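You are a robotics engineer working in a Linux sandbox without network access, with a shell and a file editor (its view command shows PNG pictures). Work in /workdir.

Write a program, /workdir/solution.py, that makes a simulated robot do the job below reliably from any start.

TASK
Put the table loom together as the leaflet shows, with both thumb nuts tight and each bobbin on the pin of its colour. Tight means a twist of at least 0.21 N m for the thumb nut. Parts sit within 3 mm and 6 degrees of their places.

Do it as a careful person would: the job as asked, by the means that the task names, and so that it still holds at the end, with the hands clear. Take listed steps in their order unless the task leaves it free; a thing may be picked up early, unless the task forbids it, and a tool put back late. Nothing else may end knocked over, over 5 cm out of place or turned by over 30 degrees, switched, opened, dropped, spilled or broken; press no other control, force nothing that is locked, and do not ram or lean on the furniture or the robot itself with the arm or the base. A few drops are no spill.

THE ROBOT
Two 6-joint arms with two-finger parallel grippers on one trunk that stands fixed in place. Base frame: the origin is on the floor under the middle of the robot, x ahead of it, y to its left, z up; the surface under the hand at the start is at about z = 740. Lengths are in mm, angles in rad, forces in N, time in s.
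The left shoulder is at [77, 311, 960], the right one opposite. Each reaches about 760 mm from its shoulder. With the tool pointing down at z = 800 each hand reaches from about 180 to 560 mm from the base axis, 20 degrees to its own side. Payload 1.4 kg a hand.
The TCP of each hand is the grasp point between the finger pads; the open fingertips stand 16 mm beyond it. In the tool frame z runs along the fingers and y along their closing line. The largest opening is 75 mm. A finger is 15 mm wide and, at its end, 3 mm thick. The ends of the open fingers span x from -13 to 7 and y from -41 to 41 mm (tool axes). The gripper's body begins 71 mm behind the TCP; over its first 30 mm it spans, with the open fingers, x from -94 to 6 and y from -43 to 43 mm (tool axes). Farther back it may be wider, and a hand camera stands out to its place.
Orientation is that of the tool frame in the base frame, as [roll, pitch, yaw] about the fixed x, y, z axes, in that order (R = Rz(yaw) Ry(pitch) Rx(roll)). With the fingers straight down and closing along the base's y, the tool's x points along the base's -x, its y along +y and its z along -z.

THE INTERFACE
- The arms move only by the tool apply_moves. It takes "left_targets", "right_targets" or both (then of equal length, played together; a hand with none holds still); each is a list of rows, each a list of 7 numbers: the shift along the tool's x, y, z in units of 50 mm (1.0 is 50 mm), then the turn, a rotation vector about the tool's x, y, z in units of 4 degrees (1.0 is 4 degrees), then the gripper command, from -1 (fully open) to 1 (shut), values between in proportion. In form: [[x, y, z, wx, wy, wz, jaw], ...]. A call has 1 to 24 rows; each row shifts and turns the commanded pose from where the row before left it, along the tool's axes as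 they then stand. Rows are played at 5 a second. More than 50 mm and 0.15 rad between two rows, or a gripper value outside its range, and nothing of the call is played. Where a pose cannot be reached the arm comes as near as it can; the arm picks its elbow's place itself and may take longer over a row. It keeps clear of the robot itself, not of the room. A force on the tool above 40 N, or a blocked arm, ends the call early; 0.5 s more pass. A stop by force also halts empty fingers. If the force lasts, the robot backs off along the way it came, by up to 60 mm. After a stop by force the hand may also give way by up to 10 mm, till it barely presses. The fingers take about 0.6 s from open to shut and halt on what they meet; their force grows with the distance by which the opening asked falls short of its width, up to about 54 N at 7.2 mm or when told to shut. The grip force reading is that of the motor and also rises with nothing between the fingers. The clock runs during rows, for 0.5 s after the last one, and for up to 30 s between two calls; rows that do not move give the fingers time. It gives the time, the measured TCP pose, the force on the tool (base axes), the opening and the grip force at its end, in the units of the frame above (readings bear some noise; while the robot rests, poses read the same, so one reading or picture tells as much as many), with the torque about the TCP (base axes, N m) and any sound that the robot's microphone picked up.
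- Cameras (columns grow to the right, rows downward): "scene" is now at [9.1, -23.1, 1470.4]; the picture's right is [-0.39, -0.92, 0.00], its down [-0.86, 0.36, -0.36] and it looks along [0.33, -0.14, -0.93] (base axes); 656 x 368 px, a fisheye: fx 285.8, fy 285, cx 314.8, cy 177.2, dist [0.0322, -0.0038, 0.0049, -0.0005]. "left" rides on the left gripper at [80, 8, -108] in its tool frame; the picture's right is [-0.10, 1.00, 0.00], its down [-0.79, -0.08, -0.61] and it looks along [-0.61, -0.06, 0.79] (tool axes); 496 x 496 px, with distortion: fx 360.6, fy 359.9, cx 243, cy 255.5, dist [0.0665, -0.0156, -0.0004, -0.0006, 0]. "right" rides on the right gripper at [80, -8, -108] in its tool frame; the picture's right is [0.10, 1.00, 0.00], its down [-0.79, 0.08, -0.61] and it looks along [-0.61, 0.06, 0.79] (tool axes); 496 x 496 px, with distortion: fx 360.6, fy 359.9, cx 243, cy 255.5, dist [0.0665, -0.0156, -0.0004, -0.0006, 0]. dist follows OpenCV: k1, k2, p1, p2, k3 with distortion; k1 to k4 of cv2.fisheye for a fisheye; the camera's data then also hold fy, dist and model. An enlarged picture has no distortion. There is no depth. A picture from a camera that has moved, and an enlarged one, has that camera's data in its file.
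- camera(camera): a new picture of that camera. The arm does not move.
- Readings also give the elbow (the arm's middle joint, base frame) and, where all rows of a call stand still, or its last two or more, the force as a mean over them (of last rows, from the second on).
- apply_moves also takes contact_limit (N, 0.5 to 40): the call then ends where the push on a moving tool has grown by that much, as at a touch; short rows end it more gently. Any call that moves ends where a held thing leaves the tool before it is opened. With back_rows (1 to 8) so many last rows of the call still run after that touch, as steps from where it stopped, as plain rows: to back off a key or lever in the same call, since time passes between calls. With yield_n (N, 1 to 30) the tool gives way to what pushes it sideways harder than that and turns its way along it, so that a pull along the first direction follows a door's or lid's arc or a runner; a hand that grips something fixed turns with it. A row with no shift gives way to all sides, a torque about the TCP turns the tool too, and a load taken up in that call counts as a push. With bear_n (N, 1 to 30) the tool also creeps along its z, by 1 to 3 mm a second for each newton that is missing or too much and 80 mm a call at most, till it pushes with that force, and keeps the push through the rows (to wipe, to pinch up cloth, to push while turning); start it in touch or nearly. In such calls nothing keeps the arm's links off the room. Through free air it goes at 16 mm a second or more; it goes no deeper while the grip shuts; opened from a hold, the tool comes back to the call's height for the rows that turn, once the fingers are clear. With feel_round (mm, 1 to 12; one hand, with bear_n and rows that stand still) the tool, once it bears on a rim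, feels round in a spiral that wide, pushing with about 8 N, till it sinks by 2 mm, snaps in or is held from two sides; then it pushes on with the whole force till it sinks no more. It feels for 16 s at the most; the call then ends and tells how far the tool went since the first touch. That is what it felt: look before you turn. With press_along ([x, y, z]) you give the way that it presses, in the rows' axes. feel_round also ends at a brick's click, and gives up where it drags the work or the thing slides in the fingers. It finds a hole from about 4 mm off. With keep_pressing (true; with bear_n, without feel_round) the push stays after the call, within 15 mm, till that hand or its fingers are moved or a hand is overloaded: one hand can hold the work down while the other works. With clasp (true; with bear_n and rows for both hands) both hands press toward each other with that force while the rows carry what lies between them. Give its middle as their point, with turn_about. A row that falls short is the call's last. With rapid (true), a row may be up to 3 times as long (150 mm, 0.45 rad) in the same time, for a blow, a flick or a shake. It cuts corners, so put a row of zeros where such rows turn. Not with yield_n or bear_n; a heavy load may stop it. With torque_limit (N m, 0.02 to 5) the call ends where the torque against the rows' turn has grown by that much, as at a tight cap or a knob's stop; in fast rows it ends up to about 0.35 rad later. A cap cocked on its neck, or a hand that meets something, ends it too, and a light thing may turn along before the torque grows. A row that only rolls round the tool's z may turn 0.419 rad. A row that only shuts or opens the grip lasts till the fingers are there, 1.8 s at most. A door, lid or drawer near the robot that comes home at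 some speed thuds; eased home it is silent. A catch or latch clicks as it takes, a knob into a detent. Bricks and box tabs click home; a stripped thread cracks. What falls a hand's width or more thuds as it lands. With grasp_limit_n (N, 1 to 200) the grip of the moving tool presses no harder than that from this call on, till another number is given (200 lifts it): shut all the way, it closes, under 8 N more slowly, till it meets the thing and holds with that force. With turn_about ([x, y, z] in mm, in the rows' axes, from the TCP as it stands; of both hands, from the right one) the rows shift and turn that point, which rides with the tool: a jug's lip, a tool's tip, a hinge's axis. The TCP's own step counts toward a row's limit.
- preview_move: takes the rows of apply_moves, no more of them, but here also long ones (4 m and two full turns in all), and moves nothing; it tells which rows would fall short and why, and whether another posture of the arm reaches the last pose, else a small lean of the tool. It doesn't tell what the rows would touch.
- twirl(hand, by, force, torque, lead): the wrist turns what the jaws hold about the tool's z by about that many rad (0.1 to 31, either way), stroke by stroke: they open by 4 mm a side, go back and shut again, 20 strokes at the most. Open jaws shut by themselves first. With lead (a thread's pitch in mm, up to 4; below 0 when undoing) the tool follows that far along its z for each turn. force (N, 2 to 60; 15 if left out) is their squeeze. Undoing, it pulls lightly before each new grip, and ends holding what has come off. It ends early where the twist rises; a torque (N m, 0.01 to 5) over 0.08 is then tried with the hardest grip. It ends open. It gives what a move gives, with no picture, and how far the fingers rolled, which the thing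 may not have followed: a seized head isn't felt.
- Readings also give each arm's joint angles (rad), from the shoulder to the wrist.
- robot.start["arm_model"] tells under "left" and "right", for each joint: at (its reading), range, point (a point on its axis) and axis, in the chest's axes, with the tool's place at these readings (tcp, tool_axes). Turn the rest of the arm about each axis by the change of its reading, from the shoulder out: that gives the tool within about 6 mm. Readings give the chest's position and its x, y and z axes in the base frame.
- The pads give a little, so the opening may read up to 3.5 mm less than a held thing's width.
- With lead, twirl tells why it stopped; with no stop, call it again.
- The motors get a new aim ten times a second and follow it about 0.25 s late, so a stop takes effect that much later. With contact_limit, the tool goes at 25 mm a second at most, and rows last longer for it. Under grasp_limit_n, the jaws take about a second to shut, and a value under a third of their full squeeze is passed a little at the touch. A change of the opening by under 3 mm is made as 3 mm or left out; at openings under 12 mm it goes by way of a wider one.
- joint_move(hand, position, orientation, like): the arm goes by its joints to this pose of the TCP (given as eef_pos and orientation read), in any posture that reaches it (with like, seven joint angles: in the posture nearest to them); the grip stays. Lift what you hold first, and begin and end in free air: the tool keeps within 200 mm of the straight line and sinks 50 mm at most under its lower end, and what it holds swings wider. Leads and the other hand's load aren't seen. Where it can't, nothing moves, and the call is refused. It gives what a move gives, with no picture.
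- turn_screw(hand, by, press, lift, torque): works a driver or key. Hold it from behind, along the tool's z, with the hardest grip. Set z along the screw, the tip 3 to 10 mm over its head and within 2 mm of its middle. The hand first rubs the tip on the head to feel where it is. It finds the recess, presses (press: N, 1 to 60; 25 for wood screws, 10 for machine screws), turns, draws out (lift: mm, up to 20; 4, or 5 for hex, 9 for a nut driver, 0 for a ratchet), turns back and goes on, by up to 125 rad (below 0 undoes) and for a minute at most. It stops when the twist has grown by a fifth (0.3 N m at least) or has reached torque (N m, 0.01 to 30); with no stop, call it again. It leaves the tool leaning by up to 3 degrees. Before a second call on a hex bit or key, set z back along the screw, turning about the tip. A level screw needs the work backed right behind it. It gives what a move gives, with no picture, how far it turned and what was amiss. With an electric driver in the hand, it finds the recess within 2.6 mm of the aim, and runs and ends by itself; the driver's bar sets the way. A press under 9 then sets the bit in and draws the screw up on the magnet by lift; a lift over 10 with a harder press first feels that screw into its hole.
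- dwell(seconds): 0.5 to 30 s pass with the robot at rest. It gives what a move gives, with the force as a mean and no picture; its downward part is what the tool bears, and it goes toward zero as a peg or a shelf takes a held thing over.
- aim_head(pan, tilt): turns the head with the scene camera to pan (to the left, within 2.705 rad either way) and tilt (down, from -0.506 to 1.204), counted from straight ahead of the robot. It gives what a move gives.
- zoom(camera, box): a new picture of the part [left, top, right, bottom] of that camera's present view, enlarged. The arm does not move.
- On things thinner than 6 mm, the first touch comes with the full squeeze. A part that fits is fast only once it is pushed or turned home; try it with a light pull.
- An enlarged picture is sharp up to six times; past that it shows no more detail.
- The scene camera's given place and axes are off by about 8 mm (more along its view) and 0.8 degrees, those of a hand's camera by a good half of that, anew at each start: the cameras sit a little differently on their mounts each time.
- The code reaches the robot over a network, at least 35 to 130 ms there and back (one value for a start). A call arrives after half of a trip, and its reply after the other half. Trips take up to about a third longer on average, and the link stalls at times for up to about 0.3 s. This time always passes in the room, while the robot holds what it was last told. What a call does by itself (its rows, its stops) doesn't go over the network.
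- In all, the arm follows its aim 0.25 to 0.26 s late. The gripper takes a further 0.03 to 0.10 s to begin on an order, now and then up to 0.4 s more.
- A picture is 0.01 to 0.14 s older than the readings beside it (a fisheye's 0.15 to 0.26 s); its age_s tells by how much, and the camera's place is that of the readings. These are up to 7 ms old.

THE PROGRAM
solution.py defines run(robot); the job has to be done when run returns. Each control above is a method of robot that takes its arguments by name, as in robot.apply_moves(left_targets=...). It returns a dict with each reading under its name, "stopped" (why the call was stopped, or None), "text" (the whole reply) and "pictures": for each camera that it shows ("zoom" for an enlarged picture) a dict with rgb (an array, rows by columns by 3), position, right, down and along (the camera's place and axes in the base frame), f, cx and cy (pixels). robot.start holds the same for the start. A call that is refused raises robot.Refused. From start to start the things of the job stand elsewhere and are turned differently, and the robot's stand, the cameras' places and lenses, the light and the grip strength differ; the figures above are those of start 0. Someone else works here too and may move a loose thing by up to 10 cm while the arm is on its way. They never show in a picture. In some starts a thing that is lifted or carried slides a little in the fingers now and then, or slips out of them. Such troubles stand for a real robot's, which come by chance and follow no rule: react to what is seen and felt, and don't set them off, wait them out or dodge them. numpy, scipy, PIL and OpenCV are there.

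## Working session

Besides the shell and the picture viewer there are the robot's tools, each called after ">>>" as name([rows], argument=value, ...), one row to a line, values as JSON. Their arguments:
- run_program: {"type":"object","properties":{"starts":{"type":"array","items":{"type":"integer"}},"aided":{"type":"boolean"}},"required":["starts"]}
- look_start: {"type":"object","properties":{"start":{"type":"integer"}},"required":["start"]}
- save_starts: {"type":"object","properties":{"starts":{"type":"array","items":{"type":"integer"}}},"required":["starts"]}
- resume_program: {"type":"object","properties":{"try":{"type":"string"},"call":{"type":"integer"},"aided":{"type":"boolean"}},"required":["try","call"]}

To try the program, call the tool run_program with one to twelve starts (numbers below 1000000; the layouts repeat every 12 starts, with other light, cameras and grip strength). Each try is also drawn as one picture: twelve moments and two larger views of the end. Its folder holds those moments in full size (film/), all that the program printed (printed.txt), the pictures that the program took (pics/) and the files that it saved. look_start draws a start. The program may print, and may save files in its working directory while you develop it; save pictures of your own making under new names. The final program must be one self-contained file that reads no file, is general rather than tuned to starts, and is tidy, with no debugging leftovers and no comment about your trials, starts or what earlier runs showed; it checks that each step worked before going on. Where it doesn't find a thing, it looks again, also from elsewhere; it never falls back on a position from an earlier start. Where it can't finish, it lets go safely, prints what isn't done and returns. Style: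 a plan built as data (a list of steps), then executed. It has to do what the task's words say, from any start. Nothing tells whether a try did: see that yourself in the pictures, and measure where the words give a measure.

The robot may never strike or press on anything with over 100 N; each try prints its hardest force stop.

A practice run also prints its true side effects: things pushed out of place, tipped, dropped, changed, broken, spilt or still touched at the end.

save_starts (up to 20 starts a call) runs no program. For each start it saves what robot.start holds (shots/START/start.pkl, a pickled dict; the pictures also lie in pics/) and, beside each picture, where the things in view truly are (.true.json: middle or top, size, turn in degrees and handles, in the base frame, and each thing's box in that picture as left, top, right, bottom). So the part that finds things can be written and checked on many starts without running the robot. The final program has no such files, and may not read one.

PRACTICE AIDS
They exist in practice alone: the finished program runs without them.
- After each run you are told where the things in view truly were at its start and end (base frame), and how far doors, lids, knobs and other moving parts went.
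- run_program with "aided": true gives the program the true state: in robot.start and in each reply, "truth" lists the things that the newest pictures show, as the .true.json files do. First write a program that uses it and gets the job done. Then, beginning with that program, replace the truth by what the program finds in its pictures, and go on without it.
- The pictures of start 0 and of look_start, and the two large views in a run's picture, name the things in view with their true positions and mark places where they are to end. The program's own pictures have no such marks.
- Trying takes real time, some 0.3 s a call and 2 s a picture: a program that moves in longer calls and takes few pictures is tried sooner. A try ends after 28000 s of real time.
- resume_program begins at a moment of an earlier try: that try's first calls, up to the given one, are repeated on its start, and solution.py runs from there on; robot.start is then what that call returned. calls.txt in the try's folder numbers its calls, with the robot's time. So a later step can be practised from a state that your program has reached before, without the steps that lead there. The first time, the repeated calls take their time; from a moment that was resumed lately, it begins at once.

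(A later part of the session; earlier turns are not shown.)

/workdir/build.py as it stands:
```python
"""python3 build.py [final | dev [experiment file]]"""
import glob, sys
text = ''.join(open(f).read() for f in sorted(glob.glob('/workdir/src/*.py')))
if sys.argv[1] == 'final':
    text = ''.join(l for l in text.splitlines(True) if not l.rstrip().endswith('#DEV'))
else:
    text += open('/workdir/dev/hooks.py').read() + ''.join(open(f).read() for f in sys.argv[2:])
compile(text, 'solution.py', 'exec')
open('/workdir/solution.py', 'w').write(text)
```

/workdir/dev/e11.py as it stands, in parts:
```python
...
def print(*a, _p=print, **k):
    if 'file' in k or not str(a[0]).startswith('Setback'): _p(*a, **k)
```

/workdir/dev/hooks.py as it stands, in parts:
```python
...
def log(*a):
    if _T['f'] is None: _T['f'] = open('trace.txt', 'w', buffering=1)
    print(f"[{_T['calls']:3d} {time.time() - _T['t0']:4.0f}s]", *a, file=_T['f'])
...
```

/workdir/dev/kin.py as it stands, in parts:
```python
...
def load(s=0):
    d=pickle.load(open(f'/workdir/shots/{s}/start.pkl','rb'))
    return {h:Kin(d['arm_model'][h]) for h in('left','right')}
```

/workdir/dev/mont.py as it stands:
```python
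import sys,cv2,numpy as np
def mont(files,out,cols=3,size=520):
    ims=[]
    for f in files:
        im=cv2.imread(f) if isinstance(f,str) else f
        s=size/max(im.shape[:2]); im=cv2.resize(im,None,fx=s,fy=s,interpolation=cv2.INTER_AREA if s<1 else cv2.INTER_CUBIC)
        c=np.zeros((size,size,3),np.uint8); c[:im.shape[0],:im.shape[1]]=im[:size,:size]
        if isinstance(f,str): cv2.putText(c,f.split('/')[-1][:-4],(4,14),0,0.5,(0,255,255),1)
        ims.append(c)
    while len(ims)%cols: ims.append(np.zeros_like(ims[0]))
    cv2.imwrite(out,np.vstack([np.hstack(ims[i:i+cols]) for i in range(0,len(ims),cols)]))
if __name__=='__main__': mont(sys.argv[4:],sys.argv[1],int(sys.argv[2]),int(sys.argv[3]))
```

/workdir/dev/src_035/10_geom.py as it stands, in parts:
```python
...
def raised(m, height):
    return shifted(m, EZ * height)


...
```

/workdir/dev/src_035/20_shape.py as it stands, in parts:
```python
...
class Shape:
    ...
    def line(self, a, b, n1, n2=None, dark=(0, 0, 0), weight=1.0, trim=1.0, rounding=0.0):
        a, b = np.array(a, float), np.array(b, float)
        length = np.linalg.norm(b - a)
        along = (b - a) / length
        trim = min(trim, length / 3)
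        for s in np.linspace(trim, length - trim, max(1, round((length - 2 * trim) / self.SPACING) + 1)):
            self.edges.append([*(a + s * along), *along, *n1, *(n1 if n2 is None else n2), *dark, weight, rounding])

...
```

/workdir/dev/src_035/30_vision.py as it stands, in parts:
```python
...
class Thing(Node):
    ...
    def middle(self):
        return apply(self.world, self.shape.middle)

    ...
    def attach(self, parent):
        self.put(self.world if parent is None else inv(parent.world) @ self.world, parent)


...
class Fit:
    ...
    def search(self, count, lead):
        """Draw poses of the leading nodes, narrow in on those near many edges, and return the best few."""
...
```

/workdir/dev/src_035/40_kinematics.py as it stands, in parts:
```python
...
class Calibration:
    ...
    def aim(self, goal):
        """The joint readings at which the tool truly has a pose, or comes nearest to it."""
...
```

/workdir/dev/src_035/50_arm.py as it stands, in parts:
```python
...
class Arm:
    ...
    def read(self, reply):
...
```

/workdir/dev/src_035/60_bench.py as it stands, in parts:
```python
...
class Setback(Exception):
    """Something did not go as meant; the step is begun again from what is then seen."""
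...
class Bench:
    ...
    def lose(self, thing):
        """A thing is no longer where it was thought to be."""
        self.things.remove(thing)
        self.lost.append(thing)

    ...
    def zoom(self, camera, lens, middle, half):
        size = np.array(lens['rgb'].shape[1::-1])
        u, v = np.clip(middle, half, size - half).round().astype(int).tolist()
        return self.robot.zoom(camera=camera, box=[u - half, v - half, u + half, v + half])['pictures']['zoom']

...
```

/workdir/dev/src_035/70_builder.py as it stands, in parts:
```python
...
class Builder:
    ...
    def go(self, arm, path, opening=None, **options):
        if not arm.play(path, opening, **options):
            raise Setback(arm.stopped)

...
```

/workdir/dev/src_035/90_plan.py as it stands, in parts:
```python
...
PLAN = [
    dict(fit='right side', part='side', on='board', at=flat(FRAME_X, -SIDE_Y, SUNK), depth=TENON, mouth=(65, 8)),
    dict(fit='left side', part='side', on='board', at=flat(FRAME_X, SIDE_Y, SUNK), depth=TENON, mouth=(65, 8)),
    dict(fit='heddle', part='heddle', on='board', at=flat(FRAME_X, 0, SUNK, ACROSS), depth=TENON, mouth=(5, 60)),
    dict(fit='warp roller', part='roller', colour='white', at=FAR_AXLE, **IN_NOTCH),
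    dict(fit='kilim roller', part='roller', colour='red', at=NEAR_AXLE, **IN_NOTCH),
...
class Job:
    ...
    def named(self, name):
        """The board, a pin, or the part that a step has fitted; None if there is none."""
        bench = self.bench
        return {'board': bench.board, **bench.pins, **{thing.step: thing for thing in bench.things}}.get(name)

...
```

```bash
cd /workdir; python3 - <<'E'
import glob,re,collections
C=collections.Counter()
for f in sorted(glob.glob('runs/03[1-4]_start*/trace.txt')):
    L=open(f).read().split('\n'); step=''
    for i,l in enumerate(L):
        if 'STEP' in l: step=l.split('STEP')[1].strip()
        if 'SETBACK' in l:
            print(f[5:-10],l[1:4],step,'|',l.split('SETBACK')[1][:70])
E
grep -c "" runs/035_start9[14]/calls.txt; grep -n "left the tool" runs/035_start*/calls.txt | head
```

```text
031_start50 330 fit the right nut |  the bobbin nearby is not seen
031_start51 172 fit the warp roller |  stopped in row 3 (right hand): the held thing left the tool; the comm
031_start54 885 fit the comb |  stopped in row 15 (right hand): the held thing left the tool; the com
031_start55 237 fit the warp roller |  the warp roller does not sit in its place
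031_start58 645 tighten the left nut |  something is in the way
031_start58 712 fit the yellow bobbin |  something is in the way
032_start60 309 fit the right nut |  the nut is not seen
032_start62 320 fit the right nut |  the nut is not seen
032_start63   4  |  -1.0026667 is not a number from -1 to 1
032_start63   5  |  -1.0026667 is not a number from -1 to 1
032_start63 594 tighten the left nut |  something is in the way
032_start65 184 fit the warp roller |  right hand out of reach, approached as far as the arm can: row 7 (row
032_start65 198 fit the warp roller |  right hand out of reach, approached as far as the arm can: row 20 (ro
032_start65 212 fit the warp roller |  right hand out of reach, approached as far as the arm can: row 20 (ro
032_start65 226 fit the warp roller |  right hand out of reach, approached as far as the arm can: row 20 (ro
032_start65 240 fit the warp roller |  right hand out of reach, approached as far as the arm can: row 20 (ro
032_start66 572 tighten the left nut |  something is in the way
032_start67 765 fit the comb |  stopped in row 4 (right hand): the held thing left the tool; the comm
032_start70 651 tighten the left nut |  something is in the way
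032_start71  49 fit the right side |  stopped in row 1 (left hand): the held thing left the tool; the comma
032_start71 850 fit the comb |  the comb is not seen
032_start71 864 fit the comb |  the comb is not seen
032_start71 878 fit the comb |  the comb is not seen
032_start71 892 fit the comb |  the comb is not seen
032_start71 906 fit the comb |  the comb is not seen
034_start72 314 fit the right nut |  the nut is not seen
034_start72 567 tighten the right nut |  the nut does not go down
034_start82 310 fit the right nut |  the nut is not seen
runs/035_start91/calls.txt:941
runs/035_start94/calls.txt:1056
```

```bash
cd /workdir; python3 build.py dev; cat dev/tr.sh; cat dev/offline.py | head -60; cat /tmp/ly.py; grep -n "#DEV" src/75_nuts.py src/70_builder.py src/50_arm.py | cut -c1-260
```

```text
#!/bin/bash
# dev/tr.sh RUN_START FROM TO [grep -v pattern] : trace lines between two call numbers
awk -v a=$2 -v b=$3 '{c=substr($0,2,index($0,"s]")); split(c,x," "); if (x[1]+0>=a && x[1]+0<=b) print}' /workdir/runs/$1/trace.txt | grep -v "${4:-XXXX}" | sed -E 's/ +/ /g; s/^\[ ?([0-9]+) [0-9]+s\]/\1/; s/-0\. /0 /g; s/\. / /g' | cut -c1-${5:-190}
exec(open('/workdir/dev/lib.py').read())
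_h=open('/workdir/dev/hooks.py').read(); exec(_h[_h.index('def desc('):_h.index('_run =')])
import json
exec(_h[_h.index('def save_state('):_h.index('def desc(')]); _T={'calls':0}
def truth_of(*a): return ''
def dump_look(*a): pass
class _R: pass
def state(path): return load_state(_R(), path)
def picdata(path):
    d=json.load(open(path.replace('.png','.json'))); d['rgb']=cv2.imread(path)[...,::-1].copy(); return d
def pics_of(run): return sorted(p for p in glob.glob(f'/workdir/runs/{run}/pics/*zoom.png'))
def pano(path, head):
    d=pickle.load(open(path[:-3]+'pkl','rb')); d['rgb']=cv2.imread(path)[...,::-1].copy(); return Picture(d, head)
def fresh(k):
    """job after the first survey of start k (12..23), from saved pictures"""
    import os
    if os.path.exists(f'/tmp/fresh{k}_16.pkl'): return state(f'/tmp/fresh{k}_16.pkl')
    job=state(f'/workdir/runs/023_start{k}/state_16.pkl'); b=job.bench; pics=pics_of(f'023_start{k}')[-2:]
    b.panorama=lambda: pano(f'/workdir/runs/023_start{k}/pano_14.png', b.head)
    b.shoot=lambda arm,*a: Picture(picdata(pics[b.arms.index(arm)]), arm.camera)
    job.surveyor.find_head_mount=lambda cov: setattr(b.head,'cov',Surveyor.STEADY)
    for a in b.arms: a.calibration=Calibration(a.link); a.hand.local=a.calibration.predict(a.q)[0]
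    print('missing', job.surveyor.survey()); save_state(job, f'/tmp/fresh{k}'); return job
def pic_by_call(run):
    calls=[int(l.split()[0]) for l in open(f'/workdir/runs/{run}/calls.txt') if l.split()[-1]=='zoom']
    pics=sorted(glob.glob(f'/workdir/runs/{run}/pics/*zoom.png'),key=lambda p:int(p.split('/')[-1].split('_')[0]))
    assert len(calls)==len(pics),(len(calls),len(pics))
    return dict(zip(calls,pics))
def looks(run):
    """all look dumps of a run"""
    out=[]
    with open(f'/workdir/runs/{run}/looks.pkl','rb') as f:
        while True:
            try: out.append(pickle.load(f))
            except EOFError: return out
_base={}
def at_look(run,d):
    """job, arm, focus at a dumped look; its pictures come from the run's folder"""
    if run not in _base:
        s=pickle.load(open(sorted(glob.glob(f'/workdir/runs/{run}/state_*.pkl'))[0],'rb')); _base[run]=(s['start'],s['fisheye'],pic_by_call(run))
    start,fish,pics=_base[run]; job=state(dict(d,start=start,fisheye=fish)); b=job.bench
    arm=[a for a in b.arms if a.name==d['arm']][0]; c=d['calls']-d['n']+1
    b.shoot=lambda a,*_: Picture(picdata(pics[c if a is arm else d['calls']]),a.camera); b.glance=lambda p: picdata(pics[c+1])
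    return job,arm,None if d['focus'] is None else job.nodes[d['focus']]
exec(open('/workdir/dev/offline.py').read())
import sys,time
def log(*a): pass
run=sys.argv[1]; rng=np.random.default_rng(0)
states=sorted(glob.glob(f'/workdir/runs/{run}/state_*.pkl'),key=lambda p:int(p.split('_')[-1][:-4]))
seen=set()
for f in states:
    job=state(f); b=job.bench; B=job.builder
    steps=job.undone()
    if not steps or 'fit' not in steps[0] or steps[0]['fit'] in seen: continue
    step=steps[0]; seen.add(step['fit'])
    if step['part'] not in sys.argv[2:]: continue
    seat=job.seat(step); part=min(job.parts_for(step),key=lambda p:np.linalg.norm(p.at-seat.world[:3,3])); w=part.world
    for roll in [r for r in LIES[part.name] if r]:
      for yaw in ((0,180) if part.name in('side','heddle','rail','comb') else (0,90,200,290)):
        h=heading(w)+yaw*DEG; r=resting(part.shape,roll)
        shift=rot(EZ*h)@(0,-(part.shape.high[2]/2+5) if roll==90 else 0,0)
        xy=w[:2,3]+shift[:2]; part.put(flat(*xy,floor_under(xy[None],b.things)[0],h)@r,None)
        lift=0
        while clearance(np.pad(apply(part.world,part.kind.points),((0,0),(0,1))),[t for t in b.obstacles(part) if t.name in('tray','rail')])<-0.5 and lift<20: part.put(raised(part.local,2),None); lift+=2
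        ov=job.surveyor.overlaps(part); t=time.time()
        try: leg=B.next_leg(part,seat); res=f'{leg.price:.1f} {leg.arm.name} to {"seat" if leg.seat.base else "table lean %d"%(lean_of(leg.seat.world)/DEG)}'
        except Setback as e: res='NONE'
        print(step['fit'],roll,yaw,'lift',lift,'overlap' if ov else '',res,f'{time.time()-t:.0f}s',flush=True)
src/75_nuts.py:43:        log('  stroke', round(best[0], 1), best[1].name, len(best[3]), desc(best[1], self.at(best[3][0]) @ kind.grips[best[2]]), '->', desc(best[1], self.at(best[3][-1]) @ kind.grips[best[2]]), (kind.grips[best[2]] @ np.r_[PAD_MIDDLE, 1])[:3]
src/75_nuts.py:63:            log('  stroke lagged')  #DEV
src/75_nuts.py:75:            log(f'    twist {self.twist():.2f} w {arm.width}')  #DEV
src/75_nuts.py:92:            log(f'  nut at {heights[-1] - self.SEATED:.2f}', truth_of(self.bench, nut))  #DEV
src/70_builder.py:99:        log(f'  direct {best.price:.1f}')  #DEV
src/70_builder.py:112:        log(f'  leg {best.price:.1f} {best.arm.name} pick', desc(best.arm, part.world @ best.turn @ part.kind.grips[best.grip]), 'put', desc(best.arm, best.seat.world @ part.kind.grips[best.grip]), 'grip', part.kind.grips[best.grip][:3, 3
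src/70_builder.py:171:            log(f'  calibrate {arm.name}: {able.sum()} postures, doubt {np.sqrt(max(doubts)):.1f}')  #DEV
src/70_builder.py:267:            log('  at grip, off', dg(gap(part.world @ held, arm.hand.local)))  #DEV
src/70_builder.py:277:        log('  width', arm.width, 'of', width)  #DEV
src/70_builder.py:323:        log('  pressed, off', dg(gap(seat.world, arm.held.world)), 'F', arm.force)  #DEV
src/70_builder.py:325:        log('  seen, off', dg(gap(seat.world, arm.held.world)), truth_of(self.bench, arm.held))  #DEV
src/70_builder.py:343:            log('  over seat, off', dg(off), truth_of(self.bench, part))  #DEV
src/70_builder.py:362:        log('  released, off', dg(gap(seat.world, part.world)), truth_of(self.bench, part))  #DEV
src/50_arm.py:115:                log(f'  STOPPED {self.name}: {self.stopped} F {self.force}')  #DEV
src/50_arm.py:122:        log('    lag', dg(lag), 'bias', dg(self.bias), 'trail', self.trail)  #DEV
src/50_arm.py:132:        log('    drift', dg(gap(usual, self.command)), 'bias', dg(self.bias))  #DEV
```

>>> run_program(starts=[89,94], aided=true)

```text
start 89: the program ran to its end; ended at 1344 s after 906 calls; force stops 0; side effects: none; picture: runs/036_start89/film.png
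truly, at the start (base frame, mm): loom side middle [549.0, 237.0, 797.0], turned -86.0 degrees; top rail middle [555.0, 138.0, 750.0], turned -86.0 degrees; loom side middle [552.0, 188.0, 797.0], turned -86.0 degrees; top rail middle [558.0, 88.0, 750.0], turned -86.0 degrees; kilim roller middle [584.0, -376.0, 760.0], turned -87.0 degrees; warp roller middle [647.0, -373.0, 760.0], turned -87.0 degrees; slatted heddle middle [561.0, 38.0, 803.0], turned 4.0 degrees; weaving comb middle [487.0, -471.0, 790.0], turned 3.0 degrees; red bobbin middle [521.0, -411.0, 766.0], turned -87.0 degrees; blue bobbin middle [515.0, -287.0, 766.0], turned -87.0 degrees; yellow bobbin middle [518.0, -349.0, 766.0], turned -87.0 degrees; thumb nut middle [454.0, -322.0, 751.0], turned 93.0 degrees; thumb nut middle [457.0, -387.0, 751.0], turned 93.0 degrees; red yarn tray middle [553.0, -378.0, 747.0], turned -87.0 degrees; yellow t-shirt middle [635.0, 384.0, 775.0], its own corners (two of the hem, then the upper outer ends) [[656.0, 294.0, 754.0], [669.0, 379.0, 742.0], [707.0, 454.0, 741.0], [545.0, 345.0, 744.0]], the middle of its top edge [594.0, 470.0, 744.0], 22% lying open; orange napkin middle [619.0, -617.0, 758.0], its own corners [[627.0, -598.0, 741.0], [721.0, -643.0, 741.0], [531.0, -607.0, 780.0], [483.0, -603.0, 741.0]], 22% lying open
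truly, at the end (base frame, mm): loom side middle [609.0, -45.0, 801.0], turned -90.0 degrees; top rail middle [609.0, -44.0, 838.0], turned -90.0 degrees; loom side middle [609.0, -195.0, 801.0], turned -90.0 degrees; top rail middle [609.0, -196.0, 838.0], turned -90.0 degrees; kilim roller middle [550.0, -119.0, 818.0], turned -90.0 degrees; warp roller middle [669.0, -120.0, 818.0], turned 90.0 degrees; slatted heddle middle [609.0, -120.0, 807.0], turned -90.0 degrees; weaving comb middle [484.0, -184.0, 794.0], turned 90.0 degrees; red bobbin middle [485.0, -43.0, 784.0], turned -58.0 degrees; blue bobbin middle [484.0, -84.0, 784.0], turned -17.0 degrees; yellow bobbin middle [484.0, -126.0, 784.0], turned -57.0 degrees; thumb nut middle [609.0, -195.0, 851.0], turned 131.0 degrees; thumb nut middle [609.0, -45.0, 851.0], turned 106.0 degrees; red yarn tray middle [554.0, -377.0, 747.0], turned -88.0 degrees; yellow t-shirt middle [635.0, 384.0, 775.0], its own corners (two of the hem, then the upper outer ends) [[656.0, 294.0, 754.0], [669.0, 379.0, 742.0], [707.0, 454.0, 741.0], [545.0, 345.0, 744.0]], the middle of its top edge [594.0, 470.0, 744.0], 22% lying open; red frame tray middle [554.0, 138.0, 747.0], turned -86.0 degrees
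The loom is put together.

start 94: the program ran to its end; ended at 1380 s after 919 calls; force stops 0; side effects: none; picture: runs/036_start94/film.png
truly, at the start (base frame, mm): loom side middle [560.0, 345.0, 797.0], turned -90.0 degrees; top rail middle [560.0, 245.0, 750.0], turned -90.0 degrees; loom side middle [560.0, 295.0, 797.0], turned -90.0 degrees; top rail middle [560.0, 195.0, 750.0], turned -90.0 degrees; kilim roller middle [602.0, -291.0, 760.0], turned -91.0 degrees; warp roller middle [665.0, -292.0, 760.0], turned -91.0 degrees; slatted heddle middle [560.0, 145.0, 803.0], turned 0.0 degrees; weaving comb middle [499.0, -379.0, 790.0], turned -1.0 degrees; red bobbin middle [536.0, -322.0, 766.0], turned -91.0 degrees; blue bobbin middle [539.0, -198.0, 766.0], turned -91.0 degrees; yellow bobbin middle [538.0, -260.0, 766.0], turned -91.0 degrees; thumb nut middle [476.0, -229.0, 751.0], turned 89.0 degrees; thumb nut middle [475.0, -294.0, 751.0], turned 89.0 degrees; red frame tray middle [560.0, 245.0, 747.0], turned -90.0 degrees; loom board middle [585.0, -20.0, 766.0], turned -90.0 degrees; red yarn tray middle [571.0, -290.0, 747.0], turned -91.0 degrees
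truly, at the end (base frame, mm): loom side middle [611.0, 55.0, 801.0], turned -90.0 degrees; top rail middle [610.0, 55.0, 838.0], turned -90.0 degrees; loom side middle [611.0, -95.0, 801.0], turned -90.0 degrees; top rail middle [612.0, -96.0, 838.0], turned -90.0 degrees; kilim roller middle [551.0, -22.0, 818.0], turned -90.0 degrees; warp roller middle [671.0, -21.0, 818.0], turned -89.0 degrees; slatted heddle middle [611.0, -21.0, 807.0], turned -90.0 degrees; weaving comb middle [486.0, -85.0, 794.0], turned 90.0 degrees; red bobbin middle [485.0, 57.0, 784.0], turned -67.0 degrees; blue bobbin middle [485.0, 14.0, 784.0], turned -41.0 degrees; yellow bobbin middle [485.0, -27.0, 784.0], turned -61.0 degrees; thumb nut middle [611.0, -95.0, 851.0], turned 171.0 degrees; thumb nut middle [611.0, 55.0, 851.0], turned 168.0 degrees; red yarn tray middle [571.0, -290.0, 747.0], turned -91.0 degrees; red frame tray middle [560.0, 245.0, 747.0], turned -90.0 degrees; yellow t-shirt middle [635.0, 484.0, 775.0], its own corners (two of the hem, then the upper outer ends) [[656.0, 394.0, 754.0], [669.0, 479.0, 742.0], [707.0, 554.0, 741.0], [545.0, 445.0, 744.0]], the middle of its top edge [594.0, 570.0, 744.0], 22% lying open
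Setback: the rail is not seen
The loom is put together.
```

```bash
cd /workdir; cat > /tmp/sv.py <<'E'
import sys,glob
run=sys.argv[1]
L=[l.split() for l in open(f'/workdir/runs/{run}/calls.txt')]
s=''.join('z' if l[-1]=='zoom' else 'm' for l in L)
import re
last=0
for m in re.finditer('z{10,}',s):
    print(m.start()+1,m.end()-m.start(),L[m.start()][1],'len',m.start()-last, s[max(last,m.start()-40):m.start()]); last=m.end()
E
python3 /tmp/sv.py 035_start94; ls runs/035_start94/pics | sed -n 1,8p; ls runs/035_start94/pics | wc -l
```

```text
23 10 21.9 len 22 mmzzmmzzzzzzzzmmzmmzmm
50 10 88.6 len 17 mzmzmzmmmzmmzmmzm
88 10 133.6 len 28 mmzmzmmzmmmzzzmzzzmzzzmmzzzm
125 10 173.7 len 27 mmzmzmmzmmzzzmzzzmzzzmmzzzm
164 10 221.0 len 29 mmzmzmzmmzmmzzzmzzzmzzzmmzzzm
205 10 272.4 len 31 mmmzmzmzmmzmmzzzmzzzmzzzmmzzzmm
242 10 312.9 len 27 mmzmzmmzmmzzzmzzzmzzzmmzzzm
287 10 362.7 len 35 mmzmzmmzmmzzzmzzzmzzzmzzzmzzzmmzzzm
309 24 385.9 len 12 mmzmzmmzmmmm
343 20 415.6 len 10 mmzmzmmmmm
390 10 458.0 len 27 mmzmzmmzmmzzzmzzzmzzzmmzzzm
412 14 485.3 len 12 mmzmzmmzmmmm
453 10 532.3 len 27 mmzmzmmzmmzzzmzzzmzzzmmzzzm
619 10 904.5 len 156 mmzzzmmzzzmmmmmmmzzzmmmmmmmzzzmmmmmmmmmm
673 10 960.6 len 44 zmmzmmzzzmzzzmzzzmzzzmmzzzmzzzmzzzmmzzzm
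741 10 1132.0 len 58 zmmmmzzzmmmmzzzmmmmzzzmmmmzzzmmmmmmzmmmm
834 10 1320.9 len 83 zmzmzmmzzzmmzzzmmzzzmmmmmmmzzzmmmmmmmmmm
856 10 1347.1 len 12 mmzmzmmmmmmm
893 10 1385.3 len 27 mmzmzmmzmmzzzmzzzmzzzmmzzzm
934 10 1427.4 len 31 mmzmzmmzmmzzzmzzzmzzzmzzzmmzzzm
971 10 1468.9 len 27 mmzmzmmzmmzzzmzzzmzzzmmzzzm
1008 49 1513.7 len 27 mmzmzmmzmmzzzmzzzmzzzmmzzzm
000_left.json
000_left.png
000_right.json
000_right.png
000_scene.json
000_scene.png
002_scene.json
002_scene.png
1298
```

```bash
cd /workdir; python3 - <<'E'
import glob,subprocess
run='035_start94'
calls=[int(l.split()[0]) for l in open(f'runs/{run}/calls.txt') if l.split()[-1]=='zoom']
pics=sorted(glob.glob(f'runs/{run}/pics/*zoom.png'),key=lambda p:int(p.split('/')[-1].split('_')[0]))
P=dict(zip(calls,pics))
sel=[304,317,332,337,351,362,407,421,425]
subprocess.run(['python3','dev/mont.py','/tmp/m.png','3','420']+[P[c] for c in sel])
E
```

```text
(no output)
```

View /tmp/m.png

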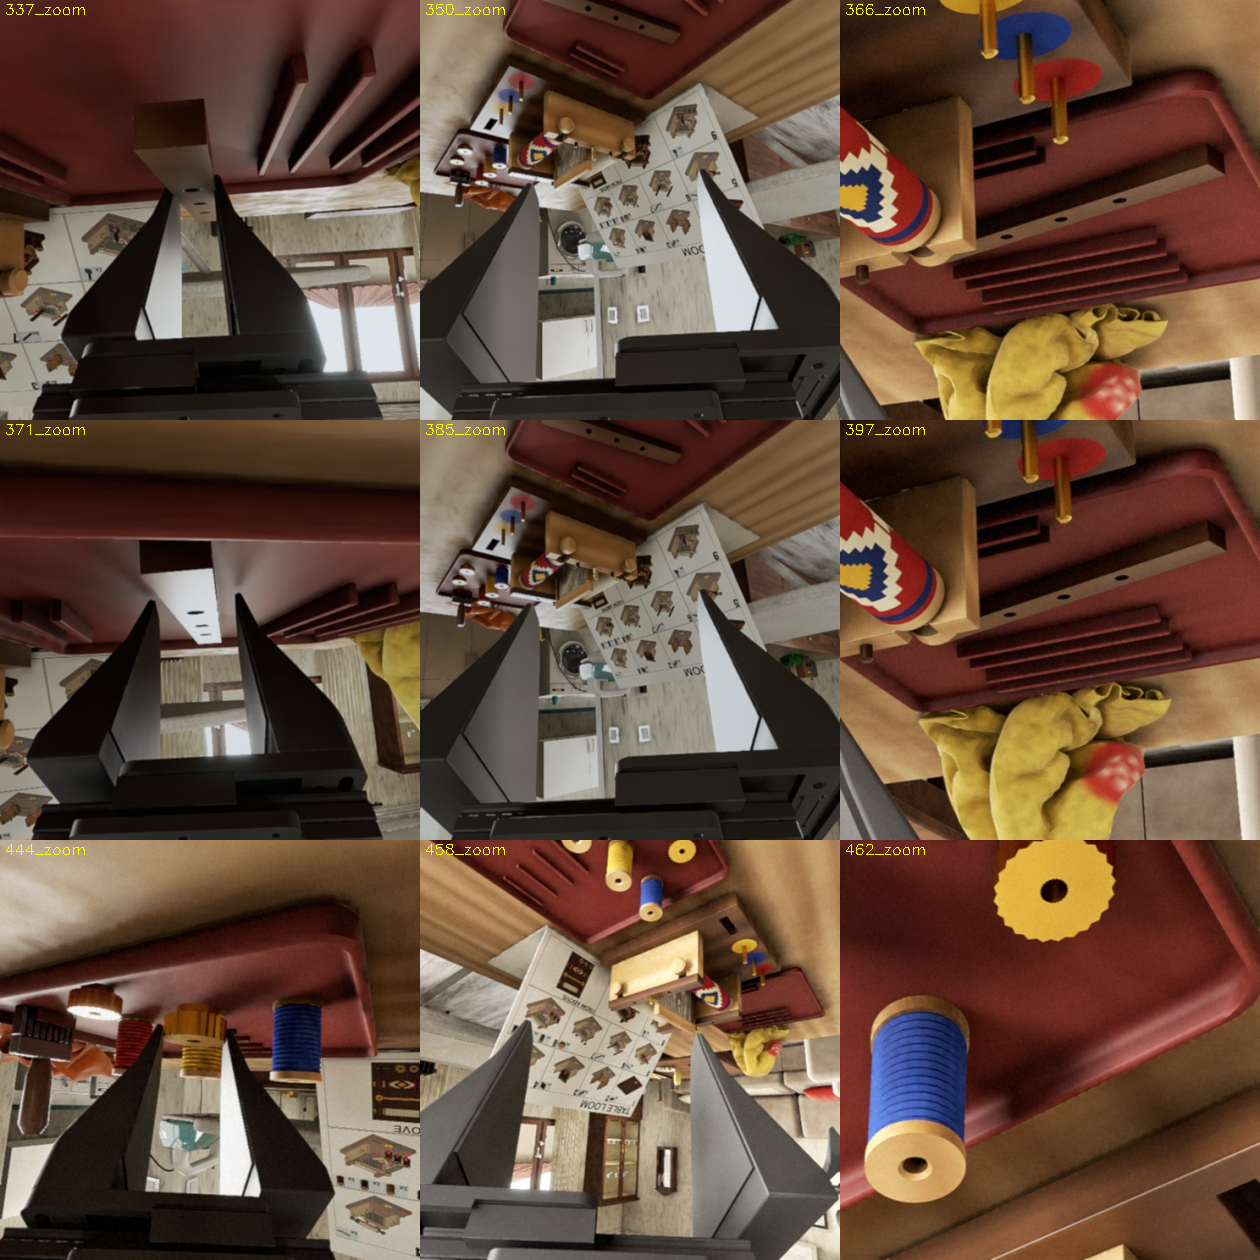

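```bash
cd /workdir; python3 - <<'E'
import glob,subprocess,json
run='036_start89'
calls=[int(l.split()[0]) for l in open(f'runs/{run}/calls.txt') if l.split()[-1]=='zoom']
pics=sorted(glob.glob(f'runs/{run}/pics/*zoom.png'),key=lambda p:int(p.split('/')[-1].split('_')[0]))
P=dict(zip(calls,pics))
import re
L=open(f'runs/{run}/trace.txt').read().split('\n')
i=[k for k,l in enumerate(L) if 'STEP fit the heddle' in l][0]
sel=[]
for l in L[i:i+70]:
    if 'STEP fit the warp' in l: break
    if re.search(r' p\d+ look',l): sel.append(int(l[1:4])); 
print(sel)
f=glob.glob('shots/0/pics/*scene*.true.json')[0]
for t in json.load(open(f)):
    if 'heddle' in t['name'] or 'side' in t['name']: print(t)
E
```

```text
[121, 123, 126, 132, 136, 140, 140, 140, 140, 144, 148, 153, 163, 164]Traceback (most recent call last):
  File "<stdin>", line 16, in <module>
TypeError: string indices must be integers, not 'str'
```

```bash
cd /workdir; python3 - <<'E'
import glob,subprocess,json
run='036_start89'
calls=[int(l.split()[0]) for l in open(f'runs/{run}/calls.txt') if l.split()[-1]=='zoom']
pics=sorted(glob.glob(f'runs/{run}/pics/*zoom.png'),key=lambda p:int(p.split('/')[-1].split('_')[0]))
P=dict(zip(calls,pics))
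sel=[c for c in (121,132,138,140,146,148) if c in P]
subprocess.run(['python3','dev/mont.py','/tmp/m.png','3','496']+[P[c] for c in sel])
f=glob.glob('shots/0/pics/*scene*.true.json')[0]
d=json.load(open(f)); print(str(d)[:1500])
E
```

```text
{'time_s': 0.0, 'things': [{'name': 'loom side', 'centre': [560.0, 295.0, 797.0], 'size': [16.0, 170.0, 106.0], 'yaw': -90.0, 'tilt': 0, 'foot_top_z': [744.0, 850.0], 'box': [140, 111, 165, 169]}, {'name': 'top rail', 'centre': [560.0, 195.0, 750.0], 'size': [18.0, 170.0, 12.0], 'yaw': -90.0, 'tilt': 0, 'foot_top_z': [744.0, 756.0], 'box': [176, 112, 195, 159]}, {'name': 'loom side', 'centre': [560.0, 245.0, 797.0], 'size': [16.0, 170.0, 106.0], 'yaw': -90.0, 'tilt': 0, 'foot_top_z': [744.0, 850.0], 'box': [153, 105, 180, 163]}, {'name': 'top rail', 'centre': [560.0, 145.0, 750.0], 'size': [18.0, 170.0, 12.0], 'yaw': -90.0, 'tilt': 0, 'foot_top_z': [744.0, 756.0], 'box': [190, 107, 210, 153]}, {'name': 'kilim roller', 'centre': [585.0, -322.0, 760.0], 'size': [198.0, 32.0, 32.0], 'yaw': -91.0, 'tilt': 4, 'foot_top_z': [743.0, 777.0], 'box': [305, 62, 363, 86]}, {'name': 'warp roller', 'centre': [648.0, -323.0, 760.0], 'size': [198.0, 32.0, 32.0], 'yaw': -91.0, 'tilt': 4, 'foot_top_z': [743.0, 777.0], 'box': [298, 50, 354, 73]}, {'name': 'slatted heddle', 'centre': [560.0, 95.0, 803.0], 'size': [120.0, 10.0, 118.0], 'yaw': 0.0, 'tilt': 0, 'foot_top_z': [744.0, 862.0], 'box': [195, 85, 223, 140]}, {'name': 'weaving comb', 'centre': [483.0, -411.0, 790.0], 'size': [44.0, 20.0, 92.0], 'yaw': -1.0, 'tilt': 0, 'foot_top_z': [744.0, 836.0], 'box': [366, 71, 380, 97]}, {'name': 'red bobbin', 'centre': [519.0, -353.0, 766.0], 'size': [28.0, 28.0, 45.0], 'yaw': -91.0, 'tilt': 0, 'foot_
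```

View /tmp/m.png

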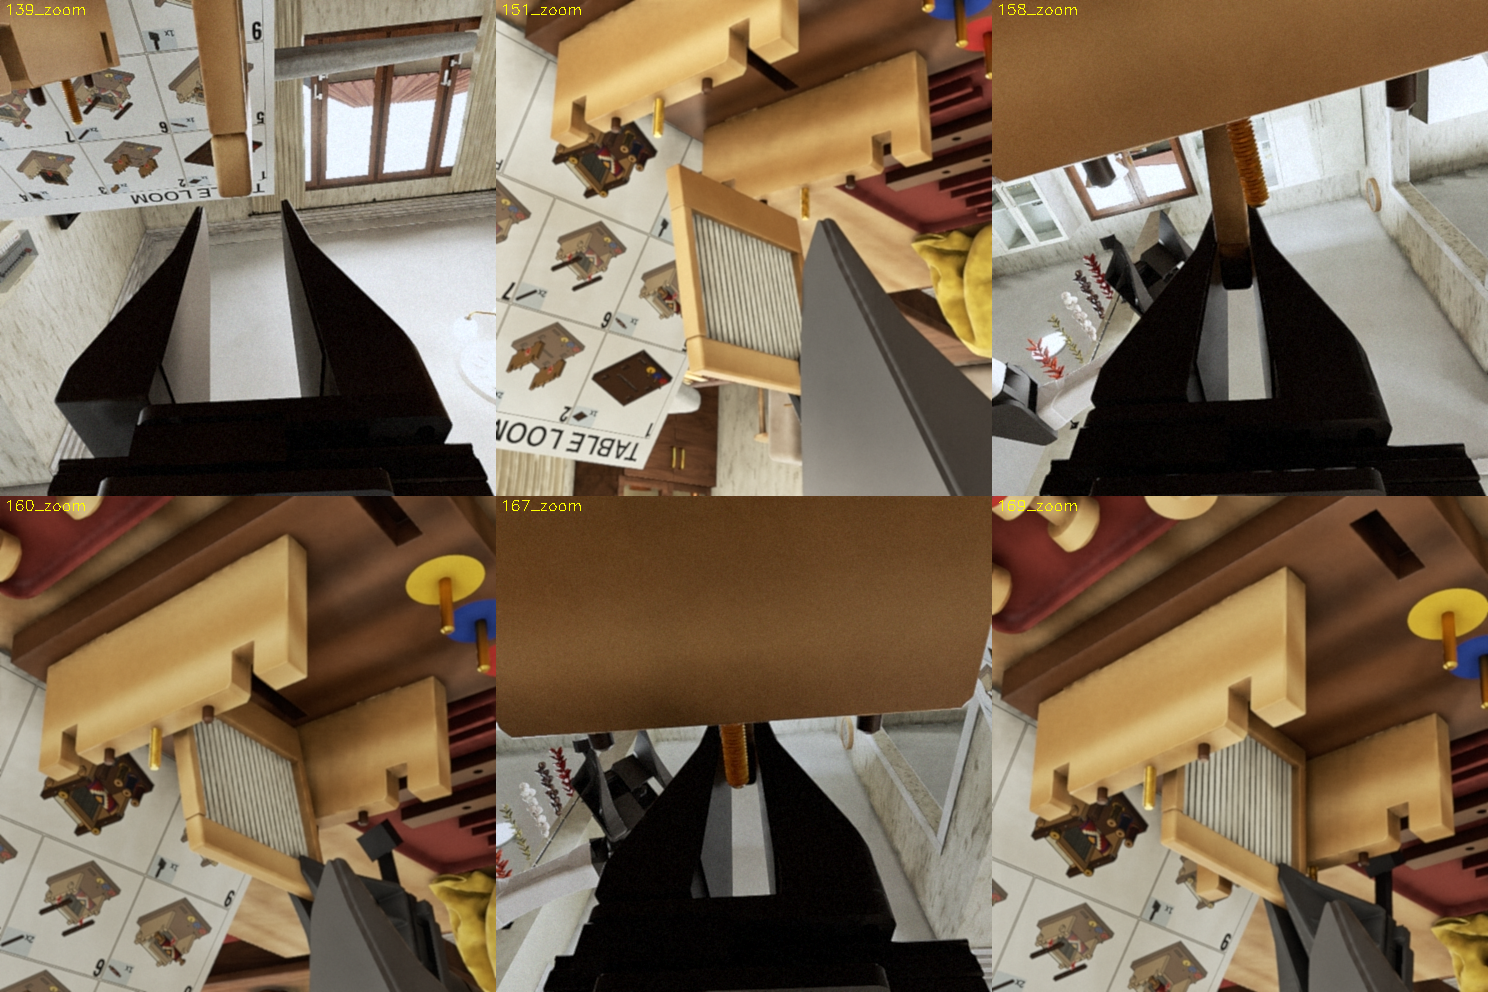

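```bash
cd /workdir; cat > dev/e17.py <<'E'
# let every part fall once after the lift; skip steps that keep failing
PLAN[:] = [s for s in PLAN if 'fit' in s]
_pick = Builder.pick
_D = dict(step=None, done=set(), rng=None, fails=0)
DROP = dict(side=0.35, heddle=1, roller=0.3, rail=1, nut=1, bobbin=1, comb=1)
def _truths(b, name):
    return [(t['centre'], t['yaw'], t['tilt']) for t in b.robot.last.get('truth') or [] if name in t['name']]
def _drop_pick(self, arm, part, grip):
    _pick(self, arm, part, grip)
    if _D['step'] in _D['done']: return
    _D['done'].add(_D['step']); rng = _D['rng']
    if rng.random() > DROP[part.name]: return
    up = rng.uniform(0, 30); where = part.middle.copy()
    self.go(arm, arm.line(raised(arm.aimed, up)) + [arm.calibration.aim(raised(arm.aimed, up))])
    self.go(arm, [arm.aim] * 5, arm.width + 16); self.go(arm, [arm.aim] * 3, 0.0) if False else None
    arm.held = None; part.attach(None); self.bench.lose(part)
    self.bench.robot.camera(camera='scene')
    t = min(_truths(self.bench, part.name), key=lambda t: np.linalg.norm(t[0] - where), default=None)
    log('DROPPED', _D['step'], f'from {24 + up:.0f}', where, '->', t)
    raise Setback('dropped on purpose')
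Builder.pick = _drop_pick
_execute = Job.execute
def _exec(self, step):
    if _D['rng'] is None: _D['rng'] = np.random.default_rng(int(abs(self.bench.robot.start['left_eef_pos'][0]) * 10))
    if _D['step'] != step['fit']: _D['fails'] = 0
    _D['step'] = step['fit']
    try: _execute(self, step)
    except self.troubles as e:
        _D['fails'] += 1 + 2 * ('no grip' in str(e) or 'not found' in str(e)) + 9 * (not self.named(step['on']))
        if _D['fails'] > 6:
            log('SKIP', step['fit'], e); print('SKIP', step['fit'], e); PLAN.remove(step); return
        raise
Job.execute = _exec
def print(*a, _p=print, **k):
    if 'file' in k or not str(a[0]).startswith('Setback'): _p(*a, **k)
E
python3 build.py dev dev/e17.py
```

```text
(no output)
```

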